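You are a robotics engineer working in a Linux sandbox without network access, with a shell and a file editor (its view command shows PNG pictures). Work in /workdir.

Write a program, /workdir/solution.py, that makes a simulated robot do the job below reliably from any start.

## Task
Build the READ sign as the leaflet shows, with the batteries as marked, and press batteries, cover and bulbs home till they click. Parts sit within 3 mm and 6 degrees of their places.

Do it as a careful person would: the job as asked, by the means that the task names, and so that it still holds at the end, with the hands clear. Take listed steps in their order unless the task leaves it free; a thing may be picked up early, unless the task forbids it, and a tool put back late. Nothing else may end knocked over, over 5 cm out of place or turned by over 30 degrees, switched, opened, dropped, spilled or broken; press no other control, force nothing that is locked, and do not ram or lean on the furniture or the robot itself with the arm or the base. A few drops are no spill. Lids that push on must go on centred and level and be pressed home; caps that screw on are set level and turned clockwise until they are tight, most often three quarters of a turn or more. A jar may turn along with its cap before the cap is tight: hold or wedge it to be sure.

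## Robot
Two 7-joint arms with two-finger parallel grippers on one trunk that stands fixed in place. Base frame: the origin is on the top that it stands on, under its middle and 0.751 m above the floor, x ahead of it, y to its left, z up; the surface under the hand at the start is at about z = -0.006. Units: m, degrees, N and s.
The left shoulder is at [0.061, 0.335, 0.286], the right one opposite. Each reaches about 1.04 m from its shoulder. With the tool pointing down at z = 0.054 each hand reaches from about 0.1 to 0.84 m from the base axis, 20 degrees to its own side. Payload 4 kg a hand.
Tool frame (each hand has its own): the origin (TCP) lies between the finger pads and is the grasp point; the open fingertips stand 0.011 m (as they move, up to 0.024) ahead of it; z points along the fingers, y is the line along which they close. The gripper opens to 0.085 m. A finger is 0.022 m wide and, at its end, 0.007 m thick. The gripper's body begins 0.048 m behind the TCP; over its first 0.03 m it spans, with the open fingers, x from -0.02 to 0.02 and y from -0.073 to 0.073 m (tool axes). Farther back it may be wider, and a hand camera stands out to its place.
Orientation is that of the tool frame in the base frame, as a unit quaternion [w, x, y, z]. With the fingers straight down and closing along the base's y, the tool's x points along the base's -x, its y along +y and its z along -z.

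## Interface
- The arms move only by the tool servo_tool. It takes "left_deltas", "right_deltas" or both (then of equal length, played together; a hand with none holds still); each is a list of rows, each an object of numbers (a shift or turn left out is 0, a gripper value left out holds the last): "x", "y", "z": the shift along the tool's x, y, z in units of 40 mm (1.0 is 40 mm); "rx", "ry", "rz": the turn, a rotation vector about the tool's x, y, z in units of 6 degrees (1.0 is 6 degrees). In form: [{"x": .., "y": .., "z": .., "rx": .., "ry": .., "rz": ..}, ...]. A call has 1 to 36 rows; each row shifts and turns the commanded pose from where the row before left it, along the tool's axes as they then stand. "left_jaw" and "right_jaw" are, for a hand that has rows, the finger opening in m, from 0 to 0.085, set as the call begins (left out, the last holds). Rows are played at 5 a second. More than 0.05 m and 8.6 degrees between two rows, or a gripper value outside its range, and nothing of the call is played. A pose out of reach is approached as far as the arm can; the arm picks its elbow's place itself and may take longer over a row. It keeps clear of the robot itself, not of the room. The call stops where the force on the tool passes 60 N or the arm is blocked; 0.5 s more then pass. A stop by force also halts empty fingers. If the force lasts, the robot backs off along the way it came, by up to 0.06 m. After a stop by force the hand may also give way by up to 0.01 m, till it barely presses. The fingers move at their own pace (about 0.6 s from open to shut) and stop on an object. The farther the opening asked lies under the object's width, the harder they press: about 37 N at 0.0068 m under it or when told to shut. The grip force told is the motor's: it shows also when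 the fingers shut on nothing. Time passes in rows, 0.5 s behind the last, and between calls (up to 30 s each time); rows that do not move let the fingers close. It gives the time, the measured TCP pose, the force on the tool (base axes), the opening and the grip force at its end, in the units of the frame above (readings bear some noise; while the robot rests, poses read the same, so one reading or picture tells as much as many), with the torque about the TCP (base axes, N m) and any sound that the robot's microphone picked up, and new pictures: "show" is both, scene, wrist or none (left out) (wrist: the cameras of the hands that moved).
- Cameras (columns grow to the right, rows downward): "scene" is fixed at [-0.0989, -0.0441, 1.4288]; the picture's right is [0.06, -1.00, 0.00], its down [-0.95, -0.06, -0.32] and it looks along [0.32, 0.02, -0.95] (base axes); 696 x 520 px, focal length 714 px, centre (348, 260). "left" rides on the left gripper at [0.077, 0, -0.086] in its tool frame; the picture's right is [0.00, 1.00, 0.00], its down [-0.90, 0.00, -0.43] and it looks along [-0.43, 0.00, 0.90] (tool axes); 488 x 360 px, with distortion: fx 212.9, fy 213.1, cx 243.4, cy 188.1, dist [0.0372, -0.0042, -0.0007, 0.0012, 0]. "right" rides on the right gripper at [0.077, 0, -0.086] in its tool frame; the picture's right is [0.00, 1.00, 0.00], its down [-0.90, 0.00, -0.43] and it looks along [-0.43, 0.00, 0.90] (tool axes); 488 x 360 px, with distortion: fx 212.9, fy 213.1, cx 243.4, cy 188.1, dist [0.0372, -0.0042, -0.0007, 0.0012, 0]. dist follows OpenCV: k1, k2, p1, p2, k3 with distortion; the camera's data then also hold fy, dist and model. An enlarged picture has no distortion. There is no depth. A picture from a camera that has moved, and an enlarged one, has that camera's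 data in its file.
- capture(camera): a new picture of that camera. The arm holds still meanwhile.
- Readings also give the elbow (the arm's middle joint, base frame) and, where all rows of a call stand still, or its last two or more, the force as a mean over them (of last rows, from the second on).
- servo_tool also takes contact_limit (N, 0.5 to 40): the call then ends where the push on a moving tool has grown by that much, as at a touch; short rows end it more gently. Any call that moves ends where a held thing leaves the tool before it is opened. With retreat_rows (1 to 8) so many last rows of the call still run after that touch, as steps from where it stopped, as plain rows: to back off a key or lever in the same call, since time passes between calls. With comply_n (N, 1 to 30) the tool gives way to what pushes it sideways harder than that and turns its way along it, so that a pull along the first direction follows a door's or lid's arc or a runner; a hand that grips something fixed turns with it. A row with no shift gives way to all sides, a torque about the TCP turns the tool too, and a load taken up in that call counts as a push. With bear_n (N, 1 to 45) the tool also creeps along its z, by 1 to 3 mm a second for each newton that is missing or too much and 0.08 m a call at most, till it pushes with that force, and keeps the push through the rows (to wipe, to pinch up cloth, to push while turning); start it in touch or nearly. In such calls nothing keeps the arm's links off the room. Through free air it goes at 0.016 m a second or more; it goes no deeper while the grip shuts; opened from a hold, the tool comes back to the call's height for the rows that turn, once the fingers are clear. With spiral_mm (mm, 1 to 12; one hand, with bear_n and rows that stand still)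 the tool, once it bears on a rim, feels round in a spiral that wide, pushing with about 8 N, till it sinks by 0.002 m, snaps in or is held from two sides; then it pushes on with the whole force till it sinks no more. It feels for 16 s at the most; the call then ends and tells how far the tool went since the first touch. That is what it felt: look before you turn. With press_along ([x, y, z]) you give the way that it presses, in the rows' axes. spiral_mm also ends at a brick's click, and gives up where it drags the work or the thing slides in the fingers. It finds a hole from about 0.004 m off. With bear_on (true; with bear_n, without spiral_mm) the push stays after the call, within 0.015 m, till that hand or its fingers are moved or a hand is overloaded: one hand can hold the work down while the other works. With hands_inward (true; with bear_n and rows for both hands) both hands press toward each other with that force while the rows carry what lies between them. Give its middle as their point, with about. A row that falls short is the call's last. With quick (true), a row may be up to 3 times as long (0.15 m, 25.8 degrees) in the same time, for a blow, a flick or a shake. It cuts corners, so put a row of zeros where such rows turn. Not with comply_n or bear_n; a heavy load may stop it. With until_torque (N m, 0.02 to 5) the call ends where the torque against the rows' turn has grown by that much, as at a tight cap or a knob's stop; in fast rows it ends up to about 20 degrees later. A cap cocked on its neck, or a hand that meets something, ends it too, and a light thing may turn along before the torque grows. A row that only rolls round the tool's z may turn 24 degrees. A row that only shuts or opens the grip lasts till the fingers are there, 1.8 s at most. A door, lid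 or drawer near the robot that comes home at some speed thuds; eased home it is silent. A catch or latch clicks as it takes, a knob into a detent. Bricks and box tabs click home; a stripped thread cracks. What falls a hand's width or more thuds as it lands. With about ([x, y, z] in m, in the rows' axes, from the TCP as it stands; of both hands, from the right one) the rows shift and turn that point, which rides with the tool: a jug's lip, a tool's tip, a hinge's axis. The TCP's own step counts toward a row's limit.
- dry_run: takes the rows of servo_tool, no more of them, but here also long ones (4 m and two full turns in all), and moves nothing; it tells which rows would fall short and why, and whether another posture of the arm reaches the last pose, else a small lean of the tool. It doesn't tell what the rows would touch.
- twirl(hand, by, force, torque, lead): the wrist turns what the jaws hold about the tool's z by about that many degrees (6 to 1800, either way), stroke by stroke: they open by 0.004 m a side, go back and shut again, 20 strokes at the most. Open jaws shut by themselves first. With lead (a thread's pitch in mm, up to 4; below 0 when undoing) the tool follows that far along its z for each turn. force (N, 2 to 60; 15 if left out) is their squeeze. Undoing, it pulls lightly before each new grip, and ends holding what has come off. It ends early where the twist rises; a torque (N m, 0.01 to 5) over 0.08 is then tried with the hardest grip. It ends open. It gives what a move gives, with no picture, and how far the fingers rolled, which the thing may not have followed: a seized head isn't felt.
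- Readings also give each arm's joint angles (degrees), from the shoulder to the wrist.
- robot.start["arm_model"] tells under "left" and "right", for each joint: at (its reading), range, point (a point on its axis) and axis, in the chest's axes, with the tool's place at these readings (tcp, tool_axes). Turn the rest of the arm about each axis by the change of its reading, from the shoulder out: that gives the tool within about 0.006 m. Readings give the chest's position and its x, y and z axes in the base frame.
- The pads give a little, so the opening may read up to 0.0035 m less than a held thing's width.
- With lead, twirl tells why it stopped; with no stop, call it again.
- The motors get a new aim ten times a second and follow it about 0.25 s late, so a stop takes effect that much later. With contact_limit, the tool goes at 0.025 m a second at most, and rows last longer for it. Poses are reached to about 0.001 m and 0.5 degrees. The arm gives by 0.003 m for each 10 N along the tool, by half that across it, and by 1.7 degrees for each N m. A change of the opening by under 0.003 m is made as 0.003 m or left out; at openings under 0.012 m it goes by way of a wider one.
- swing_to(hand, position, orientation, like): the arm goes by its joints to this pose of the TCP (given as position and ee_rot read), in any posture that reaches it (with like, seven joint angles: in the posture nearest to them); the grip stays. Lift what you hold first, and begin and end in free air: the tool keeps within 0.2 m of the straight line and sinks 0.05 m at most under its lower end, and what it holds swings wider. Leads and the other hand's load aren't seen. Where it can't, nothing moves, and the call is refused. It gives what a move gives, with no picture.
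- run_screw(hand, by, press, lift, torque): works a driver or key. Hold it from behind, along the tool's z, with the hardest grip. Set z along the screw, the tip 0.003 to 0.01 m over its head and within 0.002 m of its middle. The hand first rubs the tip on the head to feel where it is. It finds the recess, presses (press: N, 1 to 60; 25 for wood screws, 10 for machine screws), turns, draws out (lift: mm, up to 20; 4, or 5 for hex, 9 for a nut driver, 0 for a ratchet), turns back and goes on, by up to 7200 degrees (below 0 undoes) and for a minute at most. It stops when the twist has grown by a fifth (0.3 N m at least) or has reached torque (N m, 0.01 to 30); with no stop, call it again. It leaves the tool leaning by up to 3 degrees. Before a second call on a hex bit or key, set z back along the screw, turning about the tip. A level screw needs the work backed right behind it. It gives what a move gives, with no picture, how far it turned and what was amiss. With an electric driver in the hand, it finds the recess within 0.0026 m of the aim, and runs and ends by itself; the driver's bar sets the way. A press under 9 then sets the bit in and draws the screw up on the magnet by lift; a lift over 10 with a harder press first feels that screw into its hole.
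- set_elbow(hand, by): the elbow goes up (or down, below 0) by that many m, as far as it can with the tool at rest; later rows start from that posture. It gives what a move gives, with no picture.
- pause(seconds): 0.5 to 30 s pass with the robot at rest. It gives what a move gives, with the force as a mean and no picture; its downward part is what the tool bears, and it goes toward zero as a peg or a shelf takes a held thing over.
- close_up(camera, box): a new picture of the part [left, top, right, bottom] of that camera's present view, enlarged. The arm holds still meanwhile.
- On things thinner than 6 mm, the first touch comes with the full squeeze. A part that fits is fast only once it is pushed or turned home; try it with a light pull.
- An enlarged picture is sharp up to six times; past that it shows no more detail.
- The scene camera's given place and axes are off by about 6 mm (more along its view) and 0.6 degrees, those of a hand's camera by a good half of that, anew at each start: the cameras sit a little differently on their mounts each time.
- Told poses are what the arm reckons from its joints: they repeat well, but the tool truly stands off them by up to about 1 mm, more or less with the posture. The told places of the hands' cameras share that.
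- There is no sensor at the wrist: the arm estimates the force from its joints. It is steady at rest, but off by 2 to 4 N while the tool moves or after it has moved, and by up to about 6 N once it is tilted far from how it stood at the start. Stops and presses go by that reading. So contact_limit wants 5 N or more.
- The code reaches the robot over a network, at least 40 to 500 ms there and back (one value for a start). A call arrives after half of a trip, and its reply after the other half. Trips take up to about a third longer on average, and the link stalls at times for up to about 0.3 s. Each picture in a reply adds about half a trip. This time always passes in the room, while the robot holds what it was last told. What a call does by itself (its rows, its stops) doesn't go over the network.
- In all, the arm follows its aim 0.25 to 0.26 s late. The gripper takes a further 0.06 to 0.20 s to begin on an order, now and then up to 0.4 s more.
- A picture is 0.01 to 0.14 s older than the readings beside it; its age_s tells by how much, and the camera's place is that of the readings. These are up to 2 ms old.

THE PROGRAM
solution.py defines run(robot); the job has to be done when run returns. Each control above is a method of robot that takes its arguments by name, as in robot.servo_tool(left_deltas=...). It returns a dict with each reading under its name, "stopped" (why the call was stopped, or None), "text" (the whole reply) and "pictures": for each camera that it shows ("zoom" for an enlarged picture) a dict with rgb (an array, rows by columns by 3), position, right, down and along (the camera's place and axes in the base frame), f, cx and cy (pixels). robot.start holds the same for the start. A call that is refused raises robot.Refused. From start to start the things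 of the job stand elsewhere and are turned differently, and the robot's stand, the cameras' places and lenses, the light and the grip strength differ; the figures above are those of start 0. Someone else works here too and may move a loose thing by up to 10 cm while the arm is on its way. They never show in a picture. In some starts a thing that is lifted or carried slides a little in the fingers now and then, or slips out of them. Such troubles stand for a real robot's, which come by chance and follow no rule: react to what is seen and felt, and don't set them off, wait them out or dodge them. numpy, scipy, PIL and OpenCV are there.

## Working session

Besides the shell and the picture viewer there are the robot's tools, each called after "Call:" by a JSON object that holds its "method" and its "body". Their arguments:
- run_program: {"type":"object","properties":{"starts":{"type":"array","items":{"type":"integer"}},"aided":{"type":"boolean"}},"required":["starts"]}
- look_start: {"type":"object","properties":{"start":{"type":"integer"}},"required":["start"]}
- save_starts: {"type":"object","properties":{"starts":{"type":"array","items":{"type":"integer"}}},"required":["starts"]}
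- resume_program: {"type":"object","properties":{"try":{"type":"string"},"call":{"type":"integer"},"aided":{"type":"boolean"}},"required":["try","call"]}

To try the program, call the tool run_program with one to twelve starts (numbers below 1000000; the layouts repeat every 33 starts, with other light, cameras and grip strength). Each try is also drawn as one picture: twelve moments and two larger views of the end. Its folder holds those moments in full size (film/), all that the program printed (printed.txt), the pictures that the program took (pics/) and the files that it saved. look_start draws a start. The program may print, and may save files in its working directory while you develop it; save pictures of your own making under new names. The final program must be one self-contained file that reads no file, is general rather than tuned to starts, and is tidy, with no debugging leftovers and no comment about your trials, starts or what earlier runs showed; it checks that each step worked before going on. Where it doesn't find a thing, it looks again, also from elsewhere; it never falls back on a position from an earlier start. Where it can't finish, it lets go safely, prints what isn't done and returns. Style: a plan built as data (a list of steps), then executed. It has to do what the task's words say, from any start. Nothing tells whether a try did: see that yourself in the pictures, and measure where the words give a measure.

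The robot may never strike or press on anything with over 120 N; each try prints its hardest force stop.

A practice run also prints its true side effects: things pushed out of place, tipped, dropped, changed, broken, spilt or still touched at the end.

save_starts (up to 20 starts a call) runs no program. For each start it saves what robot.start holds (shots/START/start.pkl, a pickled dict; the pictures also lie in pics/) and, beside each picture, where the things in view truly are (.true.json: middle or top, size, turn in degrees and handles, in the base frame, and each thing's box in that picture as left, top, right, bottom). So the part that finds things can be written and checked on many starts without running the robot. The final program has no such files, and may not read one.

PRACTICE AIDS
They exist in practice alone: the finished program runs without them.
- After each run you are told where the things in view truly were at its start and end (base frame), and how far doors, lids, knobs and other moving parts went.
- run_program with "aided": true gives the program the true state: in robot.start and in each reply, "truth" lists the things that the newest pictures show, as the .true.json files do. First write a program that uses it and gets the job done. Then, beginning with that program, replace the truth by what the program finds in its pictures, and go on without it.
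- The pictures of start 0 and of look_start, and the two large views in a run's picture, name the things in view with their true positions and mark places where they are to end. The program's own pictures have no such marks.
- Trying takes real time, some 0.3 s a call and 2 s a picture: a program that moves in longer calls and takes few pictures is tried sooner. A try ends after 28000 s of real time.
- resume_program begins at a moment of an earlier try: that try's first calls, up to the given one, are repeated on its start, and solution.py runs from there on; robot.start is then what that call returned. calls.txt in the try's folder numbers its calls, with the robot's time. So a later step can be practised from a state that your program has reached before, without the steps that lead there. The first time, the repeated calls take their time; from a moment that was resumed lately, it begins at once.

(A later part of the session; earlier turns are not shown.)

```bash
cd /workdir && cat src/45_kit.py src/46_parts.py src/48_plan.py src/90_builder.py
```

```text
# ---------------------------------------------------------------- the kit and its workbench
# All in the sign's frame: origin on the mat under the middle of the sign's base,
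# x toward its back, y toward the first letter.

DECK = 0.028  # height of the base's top
TABLE = -0.007
MAT_LOW, MAT_HIGH = np.array([-0.095, -0.43]), np.array([0.205, 0.43])
SOCKETS = [np.array([-0.052, y, DECK]) for y in np.linspace(0.14, -0.14, 8)]
SLOTS = [np.array([0, y, DECK]) for y in np.linspace(0.12, -0.12, 4)]
CRADLES = [np.array([0.05, y, DECK]) for y in (0.032, -0.032)]
LABELS = [np.array([0.024, y, DECK + 0.0004]) for y in (0.033, -0.031)]
SLOT_HALF, LABEL_HALF = np.array([0.0094, 0.0324, 0]), np.array([0.0073, 0.0248, 0])
DECK_MARKS = ([Piece(circle(0.0091) + socket, "dark") for socket in SOCKETS]
              + [Piece.box(slot - SLOT_HALF, slot + SLOT_HALF, "dark") for slot in SLOTS]
              + [Piece.box(label - LABEL_HALF, label + LABEL_HALF, "dark") for label in LABELS])
DECK_CORNERS = combinations([-0.075, 0.075], [-0.17, 0.17], [DECK + 0.002]).T
DECK_WHITE = np.array([1, 1, 0.965])
WHITE_SPOTS = np.vstack([combinations([-0.068, -0.028], np.linspace(-0.15, 0.15, 16), [DECK]).T, *SLOTS])

SIGN_COLOURS = ([Piece(circle(0.009) + socket, "yellow") for socket in SOCKETS]
                + [Piece.box(label - LABEL_HALF, label + LABEL_HALF, "green") for label in LABELS])
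BASE = Solid.box([-0.075, -0.17, -0.01], [0.075, 0.17, DECK])
CRADLE_WALLS = [Solid.box([0.0398, low, 0.02], [0.0602, high, 0.039])
                for low, high in ((-0.0605, -0.047), (-0.017, 0.017), (0.047, 0.0605))]
SWITCH = Solid.box([0.043, -0.137, 0.02], [0.065, -0.101, 0.039])
SIGN_SOLIDS = [BASE, *CRADLE_WALLS, SWITCH]

FLOORS = [Solid.box([-0.6, -1, -0.1], [0.8, 1, TABLE]), Solid.box([*MAT_LOW, -0.05], [*MAT_HIGH, 0])]
BULB_RACK = Solid.box([-0.055, 0.206, -0.01], [0.065, 0.4, 0.012])
BATTERY_RESTS = [Solid.box([0.128, y - 0.003, -0.01], [0.15, y + 0.003, 0.011]) for y in (0.027, 0.063, 0.112, 0.148)]
LETTER_STANDS = [Solid.box([x - 0.013, y - 0.036, -0.01], [x + 0.013, y + 0.036, 0.008])
                 for x in (-0.02, 0.085) for y in (-0.245, -0.345)]
SHELF = [Solid.box([0.235, -0.468, 0.107], [0.6, 0.468, 0.215]),
         Solid.box([0.231, -0.468, -0.01], [0.6, -0.442, 0.2]), Solid.box([0.231, 0.442, -0.01], [0.6, 0.468, 0.2]),
         Solid.box([0, -0.35, 0], [0.2, 0.35, 0.32]).within(pose([0.24, 0, 0.21], turn(Y, 25)))]
CLOTH = Solid.box([-0.09, 0.476, -0.08], [0.16, 0.75, 0.09], 0.04)
FURNITURE = [*FLOORS, BULB_RACK, *BATTERY_RESTS, *LETTER_STANDS, *SHELF, CLOTH]
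WORK_AREA = Solid.box([-0.36, -0.75, -0.01], [0.36, 0.7, 0.11])


# ---------------------------------------------------------------- the parts

@dataclass
class Pinch:
    """A place where a part can be held between the pads, in the part's frame."""
    centre: np.ndarray
    across: np.ndarray
    width: float
    cost: float = 0.0


@dataclass(eq=False)
class Kind:
    """A kind of part."""
    name: str
    pieces: list  # what it looks like
    solids: list  # what room it takes
    pinches: list
    spins: np.ndarray  # turns about its z that change nothing
    rests: list  # its axes in the ways it can lie, each with how unhandy that way is
    entry: float  # how deep it goes into its seat
    engaged: float  # this near to home, the seat guides it
    askew: float  # by this much it may seem turned in its seat
    clicks: bool

    def __post_init__(self):
        self.colours = list(dict.fromkeys(piece.colour for piece in self.pieces if piece.colour))
        self.points = np.vstack([piece.points for piece in self.pieces])
        self.radius = norm(self.points).max()
        self.is_round = len(self.spins) > 2
        balls = balls_in(self.points.min(0), self.points.max(0), 0.005)
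        self.balls = balls[clearances(balls, self.solids) < -0.004]

    def nearest_alike(self, frame, near):
        """Of the poses that look like this one, the one turned least from another."""
        if self.is_round:
            return pose(place_of(frame), shortest_turn(near[:3, 2], frame[:3, 2]) @ axes_of(near))
        return min(frame @ pose(axes=turn(Z, self.spins)), key=lambda alike: gap(alike, near)[1])


ALL_ROUND = np.arange(0, 360, 15.0)


def battery_kind():
    """Origin in its middle, z toward the plus pole."""
    return Kind("battery",
                [Piece.turned([(6.9, 23.55), (6.9, 10.8)], "red"), Piece.turned([(6.9, 10.8), (6.9, -24.95)], "green")],
                [Cylinder.box([-0.007, -0.007, -0.025], [0.007, 0.007, 0.025])],
                [Pinch(ORIGIN, Z, 0.05, 1.0)] + [Pinch(spot, Z, 0.05, 7.0) for spot in circle(0.004, 8)]
                + [Pinch(z * Z, turn(Z, spin) @ Y, 0.014, 60 * abs(z))
                   for z in (0, -0.016, 0.016) for spin in ALL_ROUND[:12]],
                ALL_ROUND, [(turn(Y, 90), 0)], entry=0.011, engaged=0.0082, askew=8, clicks=True)


def cover_kind():
    """Origin in its middle, y along it, open toward -z."""
    half = np.array([0.0145, 0.0645, 0.01])
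    inside = half - [0.003, 0.003, 0]

    def crease(size, a, b, faces):
        return Crease(size * (a + b - np.cross(a, b)), size * (a + b + np.cross(a, b)), faces)

    creases = ([crease(half, a, b, (a, b)) for a, b in itertools.combinations([X, Y, Z, -X, -Y, -Z], 2) if a @ b == 0]
               + [crease(inside, -Z, side, (-Z,)) for side in (X, Y, -X, -Y)])
    return Kind("cover", [replace(Piece.box(-half, half, "dark"), creases=creases)], [Solid.box(-half, half)],
                [Pinch(y * Y, across, 2 * half @ across, cost + 30 * abs(y))
                 for y in (0, -0.022, 0.022, -0.045, 0.045) for across, cost in ((X, 0), (Z, 1))],
                np.array([0, 180]), [(np.eye(3), 0), (turn(X, 90), 14), (turn(Y, 90), 28), (turn(Y, 180), 28)],
                entry=0.011, engaged=0.006, askew=7, clicks=True)


def bulb_kind(colour):
    """Origin in the middle of the globe, z away from the stem."""
    return Kind(f"{colour} bulb",
                [Piece.turned([(0, 12.1), (3.5, 11.8), (8, 9.5), (11.2, 5), (12, 0), (11.2, -5), (8, -10)], colour),
                 Piece.turned([(8, -10), (7.5, -13)], colour),
                 Piece.turned([(5.9, -13), (5.9, -24.5), (4.3, -26)], None)],
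                [Solid(pose(), ORIGIN, 0.012), Cylinder.box([-0.007, -0.007, -0.026], [0.007, 0.007, 0])],
                [Pinch(ORIGIN, turn(Z, spin) @ turn(X, skew) @ Y, 0.024, (skew / 40) ** 2)
                 for skew in (0, -13, 13, -26, 26) for spin in ALL_ROUND[:12]]
                + [Pinch(-0.007 * Z, across, 0.038, 6.0) for across in unit(Z + circle(0.25, 4))],
                ALL_ROUND, [(turn(Y, 75), 0), (np.eye(3), np.inf)],
                entry=0.012, engaged=0.007, askew=45, clicks=True)


def bar(left, right, bottom, top):
    return [(left, bottom), (right, bottom), (right, top), (left, top)]


def bowl(centre, outer, inner, count):
    """The right half of an oval ring, as so many convex strokes."""
    arcs = [(turn(Z, np.linspace(i, i + 1, 6) * 180 / count - 90) @ X)[:, :2] for i in range(count)]
    return [centre + np.vstack([arc * outer, arc[[0, -1]] * inner]) for arc in arcs]


def letter_kind(letter, colour, strokes, widest=None):
    """Origin in its middle, x to the right, y up, z out of its face; the back is bare wood.

    Strokes are in mm from the middle of its foot; widest is a height where its flanks are parallel.
    """
    def in_frame(corners):
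        return np.c_[np.array(corners) - [0, 47], np.zeros(len(corners))] / 1000

    face, top = 0.009 * Z, np.array([-0.001, 0.035, 0])
    flats = [in_frame(stroke) for stroke in [bar(-32, 32, 0, 14), *strokes]]
    body, foot, sole = np.vstack(flats[1:]), in_frame(bar(-32, 32, 1.2, 14)), in_frame([(-30.8, 0), (30.8, 0)])
    left, right = body[:, 0].min(), body[:, 0].max()
    spots = [top, *in_frame([(-22, 10), (22, 10)]), *(flat.mean(0) for flat in flats[1:])]
    pinches = [Pinch(spot, Z, 0.018, 30 * norm(spot - top)) for spot in spots] + [Pinch(-0.037 * Y, X, 0.064, 3)]
    if widest:
        pinches.append(Pinch(in_frame([(500 * (left + right), widest)])[0], X, right - left, 2))
    return Kind(f"letter {letter}",
                [Piece(np.vstack([foot + face, foot - face, sole + 0.87 * face, sole - 0.87 * face]), colour)]
                + [Piece(np.vstack([flat + face, flat - face]), colour) for flat in flats[1:]]
                + [Piece(flat - face, None, back_only=True) for flat in flats[1:]],
                [Solid.box(flat.min(0) - face, flat.max(0) + face) for flat in (flats[0], body)],
                pinches, np.array([0]),
                [(turn(X, 90), 0), (np.eye(3), 14), (turn(X, 180), 14)]
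                + [(turn(X, 90) @ turn(Z, roll), np.inf) for roll in (90, 180, 270)],
                entry=0.012, engaged=0.007, askew=5, clicks=False)


BATTERY, COVER = battery_kind(), cover_kind()
BULBS = {colour: bulb_kind(colour) for colour in ("pink", "yellow", "teal", "purple")}
LETTERS = {
    "R": letter_kind("R", "pink", [bar(-31, -14, 14, 94), bar(-14, 4, 78.7, 94), bar(-14, 4, 44, 59.3),
                                   *bowl((4, 69), 25, (8, 9.7), 4), [(-3.8, 44), (14.4, 47), (31, 14), (11.7, 14)]], 69),
    "E": letter_kind("E", "yellow", [bar(-29, -14, 14, 94), bar(-14, 26.8, 77, 94), bar(-14, 19, 46, 62),
                                     bar(-14, 26.8, 14, 31)], 85),
    "A": letter_kind("A", "teal", [[(-31, 14), (-14, 14), (6.2, 94), (-10, 94)],
                                   [(31, 14), (14, 14), (-6.2, 94), (10, 94)], bar(-11, 11, 28.8, 44.1)]),
    "D": letter_kind("D", "purple", [bar(-31, -14, 14, 94), bar(-14, -6, 77, 94), bar(-14, -6, 14, 31),
                                     *bowl((-6, 54), (37, 40), (20.3, 23.3), 6)], 54)}


# ---------------------------------------------------------------- the plan

@dataclass(eq=False)
class Seat:
    """Where a part of this kind belongs, in the sign's frame."""
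    kind: Kind
    pose: np.ndarray


def battery_seats():
    """The labels have both plus poles toward the last letter."""
    return [Seat(BATTERY, pose(cradle + 0.007 * Z, turn(X, 90))) for cradle in CRADLES]


def letter_seats(letters):
    return [Seat(LETTERS[letter], pose(slot + 0.035 * Z, turn(Z, -90) @ turn(X, 90)))
            for letter, slot in zip("READ", SLOTS) if letter in letters]


def bulb_seats(*colours):
    return [Seat(BULBS[colour], pose(socket + 0.014 * Z))
            for colour, socket in zip(np.repeat(list(BULBS), 2), SOCKETS) if colour in colours]


# The leaflet's steps; within a step the order is free.
PLAN = [battery_seats(),
        [Seat(COVER, pose([0.05, 0, DECK + 0.01]))],
        letter_seats("RE"),
        letter_seats("AD"),
        bulb_seats("pink", "yellow"),
        bulb_seats("teal", "purple")]


# ---------------------------------------------------------------- doing the job

class Builder:
    """Works through the plan, one seat at a time, and recovers from setbacks."""
    TOUCH = 7
    HOVER = 0.009  # the height over a seat's rim at which a part is lined up
    TRIES = 14  # for each seat

    def __init__(self, rig):
        self.rig, self.lookout = rig, Lookout(rig)
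        self.bench = self.lookout.bench
        self.planner = Planner(rig, self.bench)
        self.carrying = None  # the move of the part in the fingers

    def open_seats(self, step):
        return [seat for seat in step if all(part.seat is not seat for part in self.bench.parts)]

    def do_step(self, step):
        """Fill the seats of one step of the plan; tells whether all are filled."""
        tries = dict.fromkeys(step, 0)
        while seats := [seat for seat in self.open_seats(step) if tries[seat] < self.TRIES]:
            seat = min(seats, key=lambda seat: tries[seat] // 4)
            tries[seat] += 1
            try:
                self.empty_hands()
                self.work_on(seat)
            except Setback as setback:
                print(f"Setback with the {seat.kind.name}: {setback}")
                self.stand_back()
        return not self.open_seats(step)

    def work_on(self, seat):
        """Do the next thing toward having a part fast in this seat."""
        bench, kind = self.bench, seat.kind
        self.lookout.search(kind)
        part = self.part_for(seat)
        self.lookout.inspect(part)
        height, clicks = bench.height_in(seat, part), self.rig.clicks
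        is_home = height < 0.002 and (not kind.clicks or part.presses >= 2)
        if not is_home:
            if np.isfinite(height) and part.presses < 2:
                self.press(part, seat)
            elif move := self.planner.move_into(part, seat):
                self.pick(move)
                clicks = self.rig.clicks
                self.insert(move)
            else:
                return self.make_way(part, seat)
        if is_home or kind.clicks and self.rig.clicks > clicks:
            part.seat, part.pose = seat, bench.home(seat)

    def part_for(self, seat):
        """The part that is in a seat already, or else the handiest of its kind that is in none."""
        bench = self.bench
        others = [other for step in PLAN for other in step if other.kind is seat.kind and other is not seat]
        parts = [part for part in bench.parts if part.kind is seat.kind and part.is_loose
                 and all(np.isinf(bench.height_in(other, part)) for other in others)]
        if not parts:
            raise Setback("it is nowhere to be seen")
        return min(parts, key=lambda part: (bench.height_in(seat, part),
                                            gap(part.pose, bench.home(seat))[0] + 0.02 * len(part.tried_grips)))

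    def make_way(self, part, seat):
        """Lay a part where it is easier to take, or clear away what hinders it, or drag it into the open."""
        planner = self.planner
        move = planner.move_halfway(part, seat)
        suspects = [] if move else planner.obstacles(part, seat) + [part]
        for suspect in suspects:
            if suspect is not part:
                self.lookout.inspect(suspect)
            if move := planner.move_aside(suspect):
                break
        if move:
            self.pick(move)
            self.lay_down(move)
        else:
            self.drag(min(suspects, key=lambda suspect: len(suspect.tried_grips)))

    # Carrying.

    def pick(self, move):
        rig, part, hand, grip = self.rig, move.part, move.hand, move.grip
        _, raised, *_, start = way_out(grip.tool)
        part.tried_grips.append(grip.tool)
        rig.park(OTHER[hand], self.bench.solids())
        rig.hold(hand, jaw=grip.opening)
        rig.go(hand, start, self.bench.solids())
        self.lookout.confirm(hand, part)
        if rig.glide(hand, raised, 0.005, contact_limit=self.TOUCH):
            rig.glide(hand, grip.tool, 0.003, contact_limit=self.TOUCH)
        if gap(rig.tool(hand), grip.tool)[0] > 0.0025:
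            raise Setback("the fingers met something on their way down")
        rig.hold(hand, 2, jaw=0)
        if rig.jaw(hand) < grip.width - 0.005:
            rig.hold(hand, jaw=grip.opening)
            raise Setback("the fingers missed it")
        part.pose, part.is_carried, self.carrying = None, True, move
        rig.load[hand] = moved_balls(inverse(grip.in_part), part.kind.balls)
        for target in (raised, start):
            rig.glide(hand, target, 0.005)
            self.check_grip()

    def check_grip(self):
        rig, move = self.rig, self.carrying
        if rig.state["stopped"]:
            rig.hold(move.hand, 2)
        if rig.jaw(move.hand) < 0.006:
            move.part.lose(place_of(rig.tool(move.hand) @ inverse(move.grip.in_part)))
            self.carrying, rig.load[move.hand] = None, NO_LOAD
            raise Setback(f"the {move.part.kind.name} slipped out of the fingers")

    def lower(self, move):
        """Lower the held part till it touches; tells how far above its goal it is then."""
        rig, hand, level = self.rig, move.hand, (move.goal @ move.grip.in_part)[2, 3]
        rig.glide(hand, shifted(rig.aim[hand], (level - rig.tool(hand)[2, 3] - 0.002) * Z), 0.0015,
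                  contact_limit=self.TOUCH - 1)
        self.check_grip()
        return rig.tool(hand)[2, 3] - level

    def let_go(self, move):
        rig, part, hand = self.rig, move.part, move.hand
        part.pose, part.is_carried, part.presses = rig.tool(hand) @ inverse(move.grip.in_part), False, 0
        self.carrying, rig.load[hand] = None, NO_LOAD
        rig.hold(hand, 2, jaw=max(move.grip.width, rig.jaw(hand)) + RELEASE)
        rig.withdraw(hand, self.bench.solids())

    def lay_down(self, move):
        self.rig.go(move.hand, shifted(move.goal @ move.grip.in_part, ABOVE * Z), self.bench.solids())
        self.lower(move)
        self.let_go(move)

    # Fitting.

    def line_up(self, move):
        """Bring the held part to hover right above its seat, by what the cameras see of both."""
        rig, hand, kind = self.rig, move.hand, move.part.kind
        for looks in range(4):
            goal = self.planner.goal_for(move, *self.planner.seat_goals(move.seat), 0.4 * kind.engaged)
            if goal is None:
                raise Setback("it does not go into its seat the way that it is held")
            move.goal = goal
            hover = shifted(goal @ move.grip.in_part, (kind.entry + self.HOVER) * Z)
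            distance, angle = gap(rig.tool(hand), hover)
            if distance > 0.015 or angle > 15:
                rig.withdraw(hand, self.bench.solids())
                rig.go(hand, shifted(goal @ move.grip.in_part, ABOVE * Z), self.bench.solids())
            rig.glide(hand, hover, 0.003, contact_limit=2 * self.TOUCH)
            self.check_grip()
            if looks and distance < 0.004 and angle < 4:
                return
            self.lookout.locate_held(move)
            rig.load[hand] = moved_balls(inverse(move.grip.in_part), kind.balls)
        raise Setback("it does not keep still in the fingers")

    def insert(self, move):
        rig, hand, kind, clicks = self.rig, move.hand, move.part.kind, self.rig.clicks
        for attempt in range(3):
            self.line_up(move)
            height = self.lower(move)
            if height > kind.engaged and attempt:
                before = rig.tool(hand)[2, 3]
                rig.bear(hand, 6, 2, spiral_mm=2)
                height += rig.tool(hand)[2, 3] - before
            if height < kind.engaged or rig.clicks > clicks:
                break
        else:
            raise Setback("it does not find its way into the seat")
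        for force in (14, 24, 33) if kind.clicks else (8,):
            if rig.clicks == clicks:
                rig.bear(hand, force, 6)
        self.let_go(move)

    def touch(self, hand, tool):
        """Set the shut fingertips down on something."""
        self.rig.park(OTHER[hand], self.bench.solids())
        self.rig.hold(hand, jaw=0)
        self.rig.go(hand, shifted(tool, ABOVE * Z), self.bench.solids())
        self.rig.glide(hand, shifted(tool, -0.002 * Z), 0.002, contact_limit=self.TOUCH - 1)

    def lift_off(self, hand):
        self.rig.glide(hand, shifted(self.rig.tool(hand), ABOVE * Z), 0.008)

    def press(self, part, seat):
        """Press a part home with the fingertips, harder and harder till it clicks."""
        rig, clicks = self.rig, self.rig.clicks
        part.pose = self.bench.home(seat)
        hand, tool = self.planner.press(part)
        self.touch(hand, tool)
        for force in (20, 33, 45) if part.kind.clicks else (15,):
            if rig.clicks == clicks:
                rig.bear(hand, force, 6)
        if part.kind.clicks and rig.clicks == clicks:
            rig.glide(hand, shifted(rig.tool(hand), -0.018 * Z), 0.001)
        part.presses += 1
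        self.lift_off(hand)

    def drag(self, part):
        hand, tool, shift = self.planner.drag(part)
        part.tried_grips.append(tool)
        self.touch(hand, tool)
        self.rig.bear(hand, 5, 12, shift)
        part.pose = shifted(part.pose, shift / 2)
        self.lift_off(hand)

    # Getting out of trouble.

    def empty_hands(self):
        """Lay down what is still in the fingers."""
        if move := self.carrying:
            rig, planner = self.rig, self.planner
            rig.hold(move.hand, 2)
            self.check_grip()
            goal = planner.goal_for(move, *planner.spare_goals(move.part, place_of(rig.tool(move.hand))))
            move.goal = move.grip.tool @ inverse(move.grip.in_part) if goal is None else goal
            self.lay_down(move)

    def stand_back(self):
        """Bring both hands out into the open, and the empty ones out of the way."""
        for hand in HANDS + HANDS[:1]:
            with suppress(Setback):
                self.rig.withdraw(hand, self.bench.solids())
                if not len(self.rig.load[hand]):
                    self.rig.park(hand, self.bench.solids())

    def finish(self):
        """Let go of everything, if need be right below the hand, and stand back."""
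        with suppress(Setback):
            self.empty_hands()
        if move := self.carrying:
            with suppress(Setback):
                self.lower(move)
                self.let_go(move)
        self.stand_back()


def run(robot):
    try:
        builder = Builder(Rig(robot))
    except Setback as setback:
        print(f"Nothing is done: {setback}")
        return
    for step in PLAN:
        if not builder.do_step(step):
            break
    builder.finish()
    missing = [seat.kind.name for step in PLAN for seat in builder.open_seats(step)]
    print("Not done: " + ", ".join(missing) if missing else "The sign is built.")
```

```bash
cd /workdir && cat src/50_rig.py src/60_sign.py
```

```text
# ---------------------------------------------------------------- moving and looking

SWIVELS = np.array([0.0, -18, 18, -36, 36, -55, 55])
SIGHT_LINE = turn(Y, -8) @ Z  # in the tool frame; the fingers are not in its way
PARKED = {"left": pose([0.27, 0.56, 0.3], turn(Z, -30) @ DOWN),
          "right": pose([0.27, -0.56, 0.3], turn(Z, 30) @ DOWN)}
MARGINS = (0.018, 0.01, 0.005)
NO_LOAD = np.zeros((0, 4))


class Setback(Exception):
    """A step did not work out this time."""


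class Roadmap:
    """Ways between two postures of an arm, by stops beside the straight line and farther off."""
    START, GOAL = 0, 1
    DETOURS = combinations([0, -0.055, -0.12, 0.07], [0], [0, 0.035, 0.075, 0.12, 0.19]).T
    SCATTER = np.random.default_rng(0).normal([0, -8, 0, -15, 0, 5, 0], [30, 15, 10, 18, 25, 25, 25], (5, 40, 7))

    def __init__(self, arm, start, goal, body, solids, margin):
        self.arm, self.body, self.solids, self.margin = arm, body, solids, margin
        direct = np.linspace(start, goal, 5)
        tools = arm.forward(direct)[2]
        line = pose(np.linspace(*place_of(tools[[0, -1]]), len(direct)), axes_of(tools))
        stops, reached = arm.follow(np.repeat(direct[:, None], len(self.DETOURS), 1),
                                    shifted(line[:, None], self.DETOURS), 8)
        stops = np.vstack([direct[1:-1], stops[reached], *(direct[:, None] + self.SCATTER)])
        stops = stops[(arm.slack(stops).min(1) > 3) & (self.room(stops)[0] > margin)]
        self.stops = np.vstack([start, goal, stops])
        self.tools = arm.forward(self.stops)[2]
        places = place_of(self.tools)
        self.lengths = (20 + np.abs(self.stops - self.stops[:, None]).max(-1)
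                        + norm((places - places[:, None]) * [60, 60, 400]))
        self.passed = set()

    def room(self, joints):
        points, _, tools = self.arm.forward(joints)
        return np.minimum(clearance(moved_balls(tools, self.body), self.solids + self.arm.foot(), 0.025),
                          clearance(self.arm.link_balls(points), self.solids, 0.025)), place_of(tools)

    def passable(self, a, b):
        """Whether a leg keeps the margin, which narrows toward the two ends of the way."""
        if (a, b) not in self.passed:
            first, last = self.stops[[a, b]]
            room, track = self.room(np.linspace(first, last, int(np.abs(last - first).max() / 2) + 8))
            needed = np.full(len(room), self.margin)
            if a == self.START:
                needed = np.minimum(needed, room[0] - 0.002 + 0.15 * norm(track - track[0]))
            if b == self.GOAL:
                needed = np.minimum(needed, max(room[-1] - 0.002, 0.002) + 0.15 * norm(track - track[-1]))
            if np.any(room < needed):
                self.block(a, b)
                return False
            self.passed.add((a, b))
        return True

    def block(self, a, b):
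        """Rule a leg out, and trust its two stops a little less."""
        self.lengths[a, b] = np.inf
        self.lengths[:, [a, b]] += 6

    def next_stop(self, here):
        """The next stop on a short clear way to the goal; None if no such way turns up."""
        for _ in range(400 * self.passable(self.GOAL, self.GOAL)):
            _, onward = dijkstra(self.lengths.T, indices=self.GOAL, return_predecessors=True)
            way = [here]
            while onward[way[-1]] >= 0:
                way.append(onward[way[-1]])
            if way[-1] != self.GOAL:
                break
            if all(self.passable(a, b) for a, b in zip(way, way[1:])):
                return way[1]
        return None


class Rig:
    """The robot's controls, in terms of poses in the base frame."""

    def __init__(self, robot):
        self.robot, self.state = robot, robot.start
        chest = pose(self.state["chest position"], rotation(rotation_vector(np.array(self.state["chest axes"]).T)))
        self.arms = {hand: Arm(self.state["arm_model"][hand], chest) for hand in HANDS}
        self.aim = {hand: self.tool(hand) for hand in HANDS}
        self.lens = {hand: self.state["pictures"][hand] for hand in HANDS}
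        self.mount = {hand: inverse(self.tool(hand)) @ self.told_camera(self.lens[hand]) for hand in HANDS}
        self.mount_error = {hand: pose() for hand in HANDS}
        self.tint = {hand: np.ones(3) for hand in HANDS}
        self.load = {hand: NO_LOAD for hand in HANDS}
        self.trail = {hand: [] for hand in HANDS}  # the poses and postures that it has swung from
        self.clicks = 0

    def take_in(self, reply):
        self.state = reply
        self.clicks += any(sound in str(reply.get("heard")) for sound in ("snap", "click"))

    def tool(self, hand):
        axes = Rotation.from_quat(self.state[f"{hand}_ee_rot"], scalar_first=True).as_matrix()
        return pose(self.state[f"{hand}_position"], axes)

    def joints(self, hand):
        return np.array(self.state[f"{hand}_joint angles"])

    def jaw(self, hand):
        return self.state[f"{hand}_width"]

    def body(self, hand):
        return np.vstack([hand_balls(self.jaw(hand)), self.load[hand]])

    def gripper(self, hand):
        return [solid.within(self.tool(hand)) for solid in gripper_solids(self.jaw(hand))]

    def limb(self, hand):
        return self.arms[hand].solids(self.joints(hand)) + self.gripper(hand)

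    def stand(self):
        return CAMERA_MAST + self.arms["left"].foot() + self.arms["right"].foot()

    # Short, straight moves.

    def servo(self, hand, rows, jaw=None, **options):
        if jaw is not None:
            options[f"{hand}_jaw"] = float(np.clip(jaw, 0, WIDEST_JAW))
        try:
            self.take_in(self.robot.servo_tool(**{f"{hand}_deltas": rows}, **options))
        except self.robot.Refused as refusal:
            raise Setback(f"a move was refused: {refusal}") from refusal
        if self.state["stopped"] or "bear_n" in options:
            self.aim[hand] = self.tool(hand)

    def glide(self, hand, target, step=0.02, **options):
        """Go straight to a pose; tells whether nothing stopped the hand."""
        change = inverse(self.aim[hand]) @ target
        shift, twist = place_of(change), rotation_vector(axes_of(change))
        count = int(np.clip(np.ceil(max(norm(shift) / step, norm(twist) / 5)), 1, 36))
        rows = [dict(zip(("x", "y", "z", "rx", "ry", "rz"),
                         np.r_[shift @ rotation(twist * i / count) / 0.04 / count, twist / 6 / count].tolist()))
                for i in range(count)]
        self.servo(hand, rows, **options)
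        distance, angle = gap(self.tool(hand), target)
        arrived = not self.state["stopped"] and distance < 0.004 and angle < 3
        self.aim[hand] = target if arrived else self.tool(hand)
        return arrived

    def hold(self, hand, rows=1, jaw=None):
        self.servo(hand, [{"x": 0.0}] * rows, jaw)

    def bear(self, hand, force, rows, shift=ORIGIN, **options):
        """Push straight down, however the hand leans, and meanwhile go by a shift."""
        axes = axes_of(self.aim[hand])
        row = dict(zip("xyz", (shift @ axes / 0.04 / rows).tolist()))
        self.servo(hand, [row] * rows, bear_n=force, press_along=(-Z @ axes).tolist(), **options)

    # Long moves, by the joints.

    def best_postures(self, hand, targets, solids, near=None):
        """For each target the best joint angles and their cost, which is infinite out of reach."""
        arm = self.arms[hand]
        joints, reached = arm.postures(targets, SWIVELS)
        slack = arm.slack(joints) / [15, 10, 15, 3, 15, 6, 10]
        room = clearance(arm.link_balls(arm.forward(joints)[0]),
                         solids + CAMERA_MAST + [BEHIND_MAST] + self.arms[OTHER[hand]].foot())
        cost = ((SWIVELS / 45) ** 2 + np.sum(ramp(slack, 3, 1) ** 2, -1) + ramp(room, 0.06, 0.02)
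                + 2 * ramp(joints[..., 3], 100, 20) ** 2 + 4 * ramp(np.abs(joints[..., 0]), 90, 150))
        if near is not None:
            cost += np.abs(joints - near).max(-1) / 150
        cost[~reached | (slack.min(-1) < 1) | (room < 0.02) | (joints[..., 3] < 20)] = np.inf
        return joints[np.arange(len(targets)), cost.argmin(1)], cost.min(1)

    def swing(self, hand, target, joints):
        origin = self.tool(hand), self.joints(hand)
        self.take_in(self.robot.swing_to(
            hand=hand, position=place_of(target).tolist(), like=joints.tolist(),
            orientation=Rotation.from_matrix(axes_of(target)).as_quat(scalar_first=True).tolist()))
        self.trail[hand].append(origin)
        arrived = not self.state["stopped"] and gap(self.tool(hand), target)[0] < 0.006
        self.aim[hand] = target if arrived else self.tool(hand)
        if not arrived:
            raise Setback(f"the {hand} arm stopped on its way: {self.state['stopped']}")

    def travel(self, hand, target, joints, solids, margins=MARGINS):
        """Go round everything to a pose, with the first of the margins that leaves a way; tells whether one did."""
        other = OTHER[hand]
        around = (solids + CAMERA_MAST + self.arms[other].foot()
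                  + [solid.grown(0.012) for solid in self.limb(other)])
        refusals = 0
        for margin in margins:
            roadmap = Roadmap(self.arms[hand], self.joints(hand), joints, self.body(hand), around, margin)
            here = roadmap.START
            while (stop := roadmap.next_stop(here)) is not None:
                try:
                    self.swing(hand, target if stop == roadmap.GOAL else roadmap.tools[stop], roadmap.stops[stop])
                    here = stop
                except self.robot.Refused:
                    roadmap.block(here, stop)
                    refusals += 1
                if here == roadmap.GOAL or refusals == 5:
                    return here == roadmap.GOAL
        return False

    def reach(self, hand, target, solids):
        """Go round everything to a pose, in the best posture; tells whether there was a way."""
        joints, cost = self.best_postures(hand, target[None], solids, self.joints(hand))
        return np.isfinite(cost[0]) and self.travel(hand, target, joints[0], solids)

    def go(self, hand, target, solids):
        if not self.reach(hand, target, solids):
            raise Setback(f"no clear way for the {hand} arm")

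    def withdraw(self, hand, solids):
        """Back out of close quarters, along the straight line that has most room."""
        tool = self.aim[hand]
        ways = unit(np.vstack([Z, Z - tool[:3, 2], -tool[:3, 2], Z + circle(0.5, 8)]))
        lines = shifted(tool, ways[:, None] * np.arange(0, 0.101, 0.005)[:, None])
        room = clearance(moved_balls(lines, self.body(hand)), solids + self.stand() + self.limb(OTHER[hand]), 0.02)
        shrinking = np.maximum.accumulate(np.maximum.accumulate(room, 1) - room, 1)
        merit = room - 10 * shrinking - 0.05 * norm(place_of(lines) - place_of(tool))
        merit[3:] -= 0.004
        target = lines[np.unravel_index(merit.argmax(), merit.shape)]
        if gap(tool, target)[0] > 0.001:
            self.glide(hand, target, 0.008, contact_limit=30)

    def park(self, hand, solids):
        """Go out of the way; out of a tight corner, back as the hand came."""
        if gap(self.tool(hand), PARKED[hand])[0] > 0.01:
            for tool, joints in self.trail[hand][:-9:-1]:
                if self.reach(hand, PARKED[hand], solids):
                    return
                self.travel(hand, tool, joints, solids)
            self.go(hand, PARKED[hand], solids)

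    # The hands' cameras.

    @staticmethod
    def told_camera(picture):
        axes = np.array([picture["right"], picture["down"], picture["along"]]).T
        return pose(picture["position"], rotation(rotation_vector(axes)))

    def eye(self, hand):
        return place_of(self.tool(hand) @ self.mount[hand])

    def lens_pixels(self, hand, tools, points):
        local = apply(inverse(tools @ self.mount[hand] @ self.mount_error[hand]), points)
        lens = self.lens[hand]
        return lens["f"] * local[..., :2] / np.maximum(local[..., 2:], 1e-3) + [lens["cx"], lens["cy"]]

    def picture(self, hand, points):
        """An enlarged picture that takes in the points."""
        whole = np.array(self.lens[hand]["rgb"].shape[1::-1])
        pixels = self.lens_pixels(hand, self.tool(hand), points).clip(0, whole)
        half = whole / 2 * np.clip((np.ptp(pixels, axis=0) / whole).max(), 1 / 6, 0.98)
        middle = np.clip((pixels.min(0) + pixels.max(0)) / 2, half, whole - half)
        shot = self.robot.close_up(camera=hand, box=np.r_[middle - half, middle + half].tolist())["pictures"]["zoom"]
        return View(hand, np.float32(shot["rgb"] / 255 / self.tint[hand]), shot["f"],
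                    np.array([shot["cx"], shot["cy"]]) - 0.5, self.told_camera(shot) @ self.mount_error[hand],
                    self.gripper(hand) + self.limb(OTHER[hand]) + self.stand())

    def in_frame(self, hand, tools, points):
        """Which points would show in the upper part of the picture, where the fingers hide nothing."""
        height, width = self.lens[hand]["rgb"].shape[:2]
        pixels = self.lens_pixels(hand, tools, points)
        return np.all((pixels > 0) & (pixels < [width, 0.58 * height]), -1)

    def viewpoints(self, hand, points, eyes, cost, solids):
        """Tool poses and postures that put the camera at one of the eyes, the best first."""
        rolls = turn(SIGHT_LINE, np.arange(0, 360, 30))
        axes = shortest_turn(DOWN @ SIGHT_LINE, points.mean(0) - eyes)[:, None] @ DOWN @ rolls
        tools = pose(eyes[:, None] - axes @ place_of(self.mount[hand]), axes).reshape(-1, 4, 4)
        cost = np.repeat(cost, len(rolls)) + 6 * (1 - self.in_frame(hand, tools, points).mean(1))
        order = np.argsort(cost, kind="stable")
        for batch in np.split(order, range(360, len(order), 360)):
            batch = batch[clearance(moved_balls(tools[batch], self.body(hand)), solids + self.stand(), 0.04) > 0.032]
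            if len(batch):
                joints, strain = self.best_postures(hand, tools[batch], solids, self.joints(hand))
                total = cost[batch] + strain
                for i in np.argsort(total)[:min(9, np.isfinite(total).sum()):4]:
                    yield tools[batch[i]], joints[i]

    def look_from(self, hand, points, eyes, cost, solids):
        """Bring the camera to the best of the eyes that it can get to, facing the points; tells whether it did."""
        other = OTHER[hand]
        is_busy = len(self.load[other]) > 0
        for tool, joints in itertools.islice(self.viewpoints(hand, points, eyes, cost,
                                                             solids + is_busy * self.limb(other)), 9):
            if self.travel(hand, tool, joints, solids, MARGINS[:1]):
                return True
            if not is_busy:
                self.park(other, solids)
            if self.travel(hand, tool, joints, solids, MARGINS[is_busy:2]):
                return True
        return False

    def look(self, hand, points, toward, distance, solids, unlike=()):
        """Bring the camera to see the points from about this direction and distance, and from none of those."""
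        eyes = eyes_round(points.mean(0), [distance, 1.35 * distance])
        offsets = eyes - points.mean(0)
        seen = in_sight(eyes[:, None], points, solids + self.stand()).mean(1)
        cost = (angle_between(offsets, toward) / 15) ** 2 + 5 * (norm(offsets) / distance - 1) + 8 * (1 - seen)
        for direction in unlike:
            cost += 25 * ramp(angle_between(offsets, direction), 45, 10) ** 2
        return self.look_from(hand, points, eyes, cost, solids)


def eyes_round(point, distances):
    """Places on domes over a point."""
    directions = [turn(Z, np.arange(count) * 360 / count) @ turn(Y, lean) @ Z
                  for lean, count in ((0, 1), (13, 6), (26, 12), (39, 16), (52, 20), (65, 24))]
    return point + np.vstack([distance * np.vstack(directions) for distance in distances])


# ---------------------------------------------------------------- finding the sign

UNKNOWN_BENCH = [Solid.box([-1, -1, -0.1], [1, 1, 0.13]), Solid.box([0.44, -1, 0], [1, 1, 0.22])]


def spot_sign(view, level=0.0):
    """The sign's rough pose, by matching its top to the picture laid flat; and how well it matches."""
    cell = 0.002
    xs, ys = np.arange(0.0, 0.56, cell), np.arange(-0.55, 0.45, cell)
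    pixels = view.project(np.stack(np.broadcast_arrays(xs[:, None], ys, level + DECK), -1))
    flat = view.colours_at(pixels)[..., 2].copy()
    flat[~view.shows(pixels)] = np.median(flat)
    matches = []
    for yaw in np.arange(-20, 21, 1.0):
        template = np.full((121, 201), 0.5, np.float32)
        for points, shade in [(DECK_CORNERS, 1)] + [(mark.points, 0.4) for mark in DECK_MARKS]:
            corners = (points @ turn(Z, yaw).T)[:, 1::-1] / cell + [100, 60]
            cv2.fillConvexPoly(template, cv2.convexHull(np.int32(np.round(corners))), shade)
        _, match, _, (column, row) = cv2.minMaxLoc(cv2.matchTemplate(flat, template, cv2.TM_CCOEFF_NORMED))
        matches.append((pose([xs[row + 60], ys[column + 100], level], turn(Z, yaw)), match))
    return max(matches, key=lambda found: found[1])


def align_to_sign(view, sign, spread, reaches):
    """The sign's pose as this view has it, and the matching share of its marks."""
    change, hits, wanted = fit_outlines(
        [(view, DECK_MARKS, view.screens)],
        lambda x: [inverse(view.camera) @ nudged(sign, x)], np.repeat(spread, 3), reaches)
    return nudged(sign, change), hits[0] / max(wanted[0], 20)


def sign_in(view):
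    """The sign's pose as this view has it, with nothing known before; None if it isn't there."""
    sign, match = spot_sign(view)
    if match < 0.45:
        return None
    sign, _ = align_to_sign(view, sign, [0.02, 0.5], (0.008, 0.006, 0.004))
    sign, share = align_to_sign(view, sign, [0.02, 2], (0.003, 0.002, 0.001))
    return sign if share > 0.7 else None


def find_sign(rig):
    """Look over the bench from above, from one place after another."""
    for hand in HANDS:
        tool = rig.tool(hand)
        rig.glide(hand, shifted(tool, [min(0, 0.39 - tool[0, 3]), 0, max(0, 0.3 - tool[2, 3])]))
    rig.park("right", UNKNOWN_BENCH)
    for y in (-0.05, 0.12, -0.2):
        area = combinations([0.12, 0.42], [y - 0.33, y + 0.33], [0.0]).T
        rig.look("left", area.mean(0, keepdims=True) + 0.14 * Z, Z, 0.28, UNKNOWN_BENCH)
        sign = sign_in(rig.picture("left", area))
        if sign is not None:
            return pose(place_of(sign), turn(Z, heading(sign[:3, 0])))
    raise Setback("the sign's base is not to be seen")


def calibration_views(rig, hand, sign, solids):
    """Views of the sign from several sides, each with the edges of its marks."""
    side = np.sign(rig.arms[hand].shoulder[1])
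    corners, found = apply(sign, DECK_CORNERS), []
    for x, y in ((0, 0), (-0.55, 0.1), (0, -0.6), (0.45, 0), (0, 0.7), (-0.3, 0.3), (0.3, -0.3), (-0.3, -0.3)):
        if not rig.look(hand, corners, np.array([x, y * side, 1]), 0.27, solids):
            continue
        view = rig.picture(hand, apply(sign, DECK_CORNERS * [1.15, 1.08, 1]))
        seen = sign_in(view)
        if seen is not None:
            found.append((view, view.edges(DECK_MARKS, inverse(view.camera) @ seen, 0.001, view.screens)[0]))
        if len(found) == 5:
            return found
    raise Setback(f"the {hand} camera cannot make out the sign's marks")


def tint_of(views, sign):
    """A camera's colour cast, by the white top of the sign."""
    colours = np.vstack([view.colours_at(view.project(apply(sign, WHITE_SPOTS))[None])[0] for view in views])
    brightest = colours.max(1)
    colours = colours[brightest <= max(0.97, np.percentile(brightest, 8))]
    return np.median(colours / colours[:, 1:2].clip(0.01), 0) / DECK_WHITE


def solve_mounts(found, sign):
    """The sign's pose and each camera's error on its mount that best explain the views."""
    spread = np.r_[[0.02] * 3, 3, ([0.004, 0.004, 0.008] + [0.5] * 3) * 2, [0.0004] * 3 * len(found)]

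    def unpack(scaled):
        x = scaled * spread
        errors = {"left": nudged(pose(), x[4:10]), "right": nudged(pose(), x[10:16])}
        return nudged(sign, np.r_[x[:3], 0, 0, x[3]]), errors, x[16:].reshape(-1, 3)

    def misses(scaled):
        frame, errors, arm_errors = unpack(scaled)
        return np.concatenate([scaled] + [
            view.misses(edges, inverse(view.camera @ errors[view.hand]) @ shifted(frame, arm_error))
            for (view, edges), arm_error in zip(found, arm_errors)])

    return unpack(least_squares(misses, np.zeros(len(spread)), loss="soft_l1").x)[:2]
```

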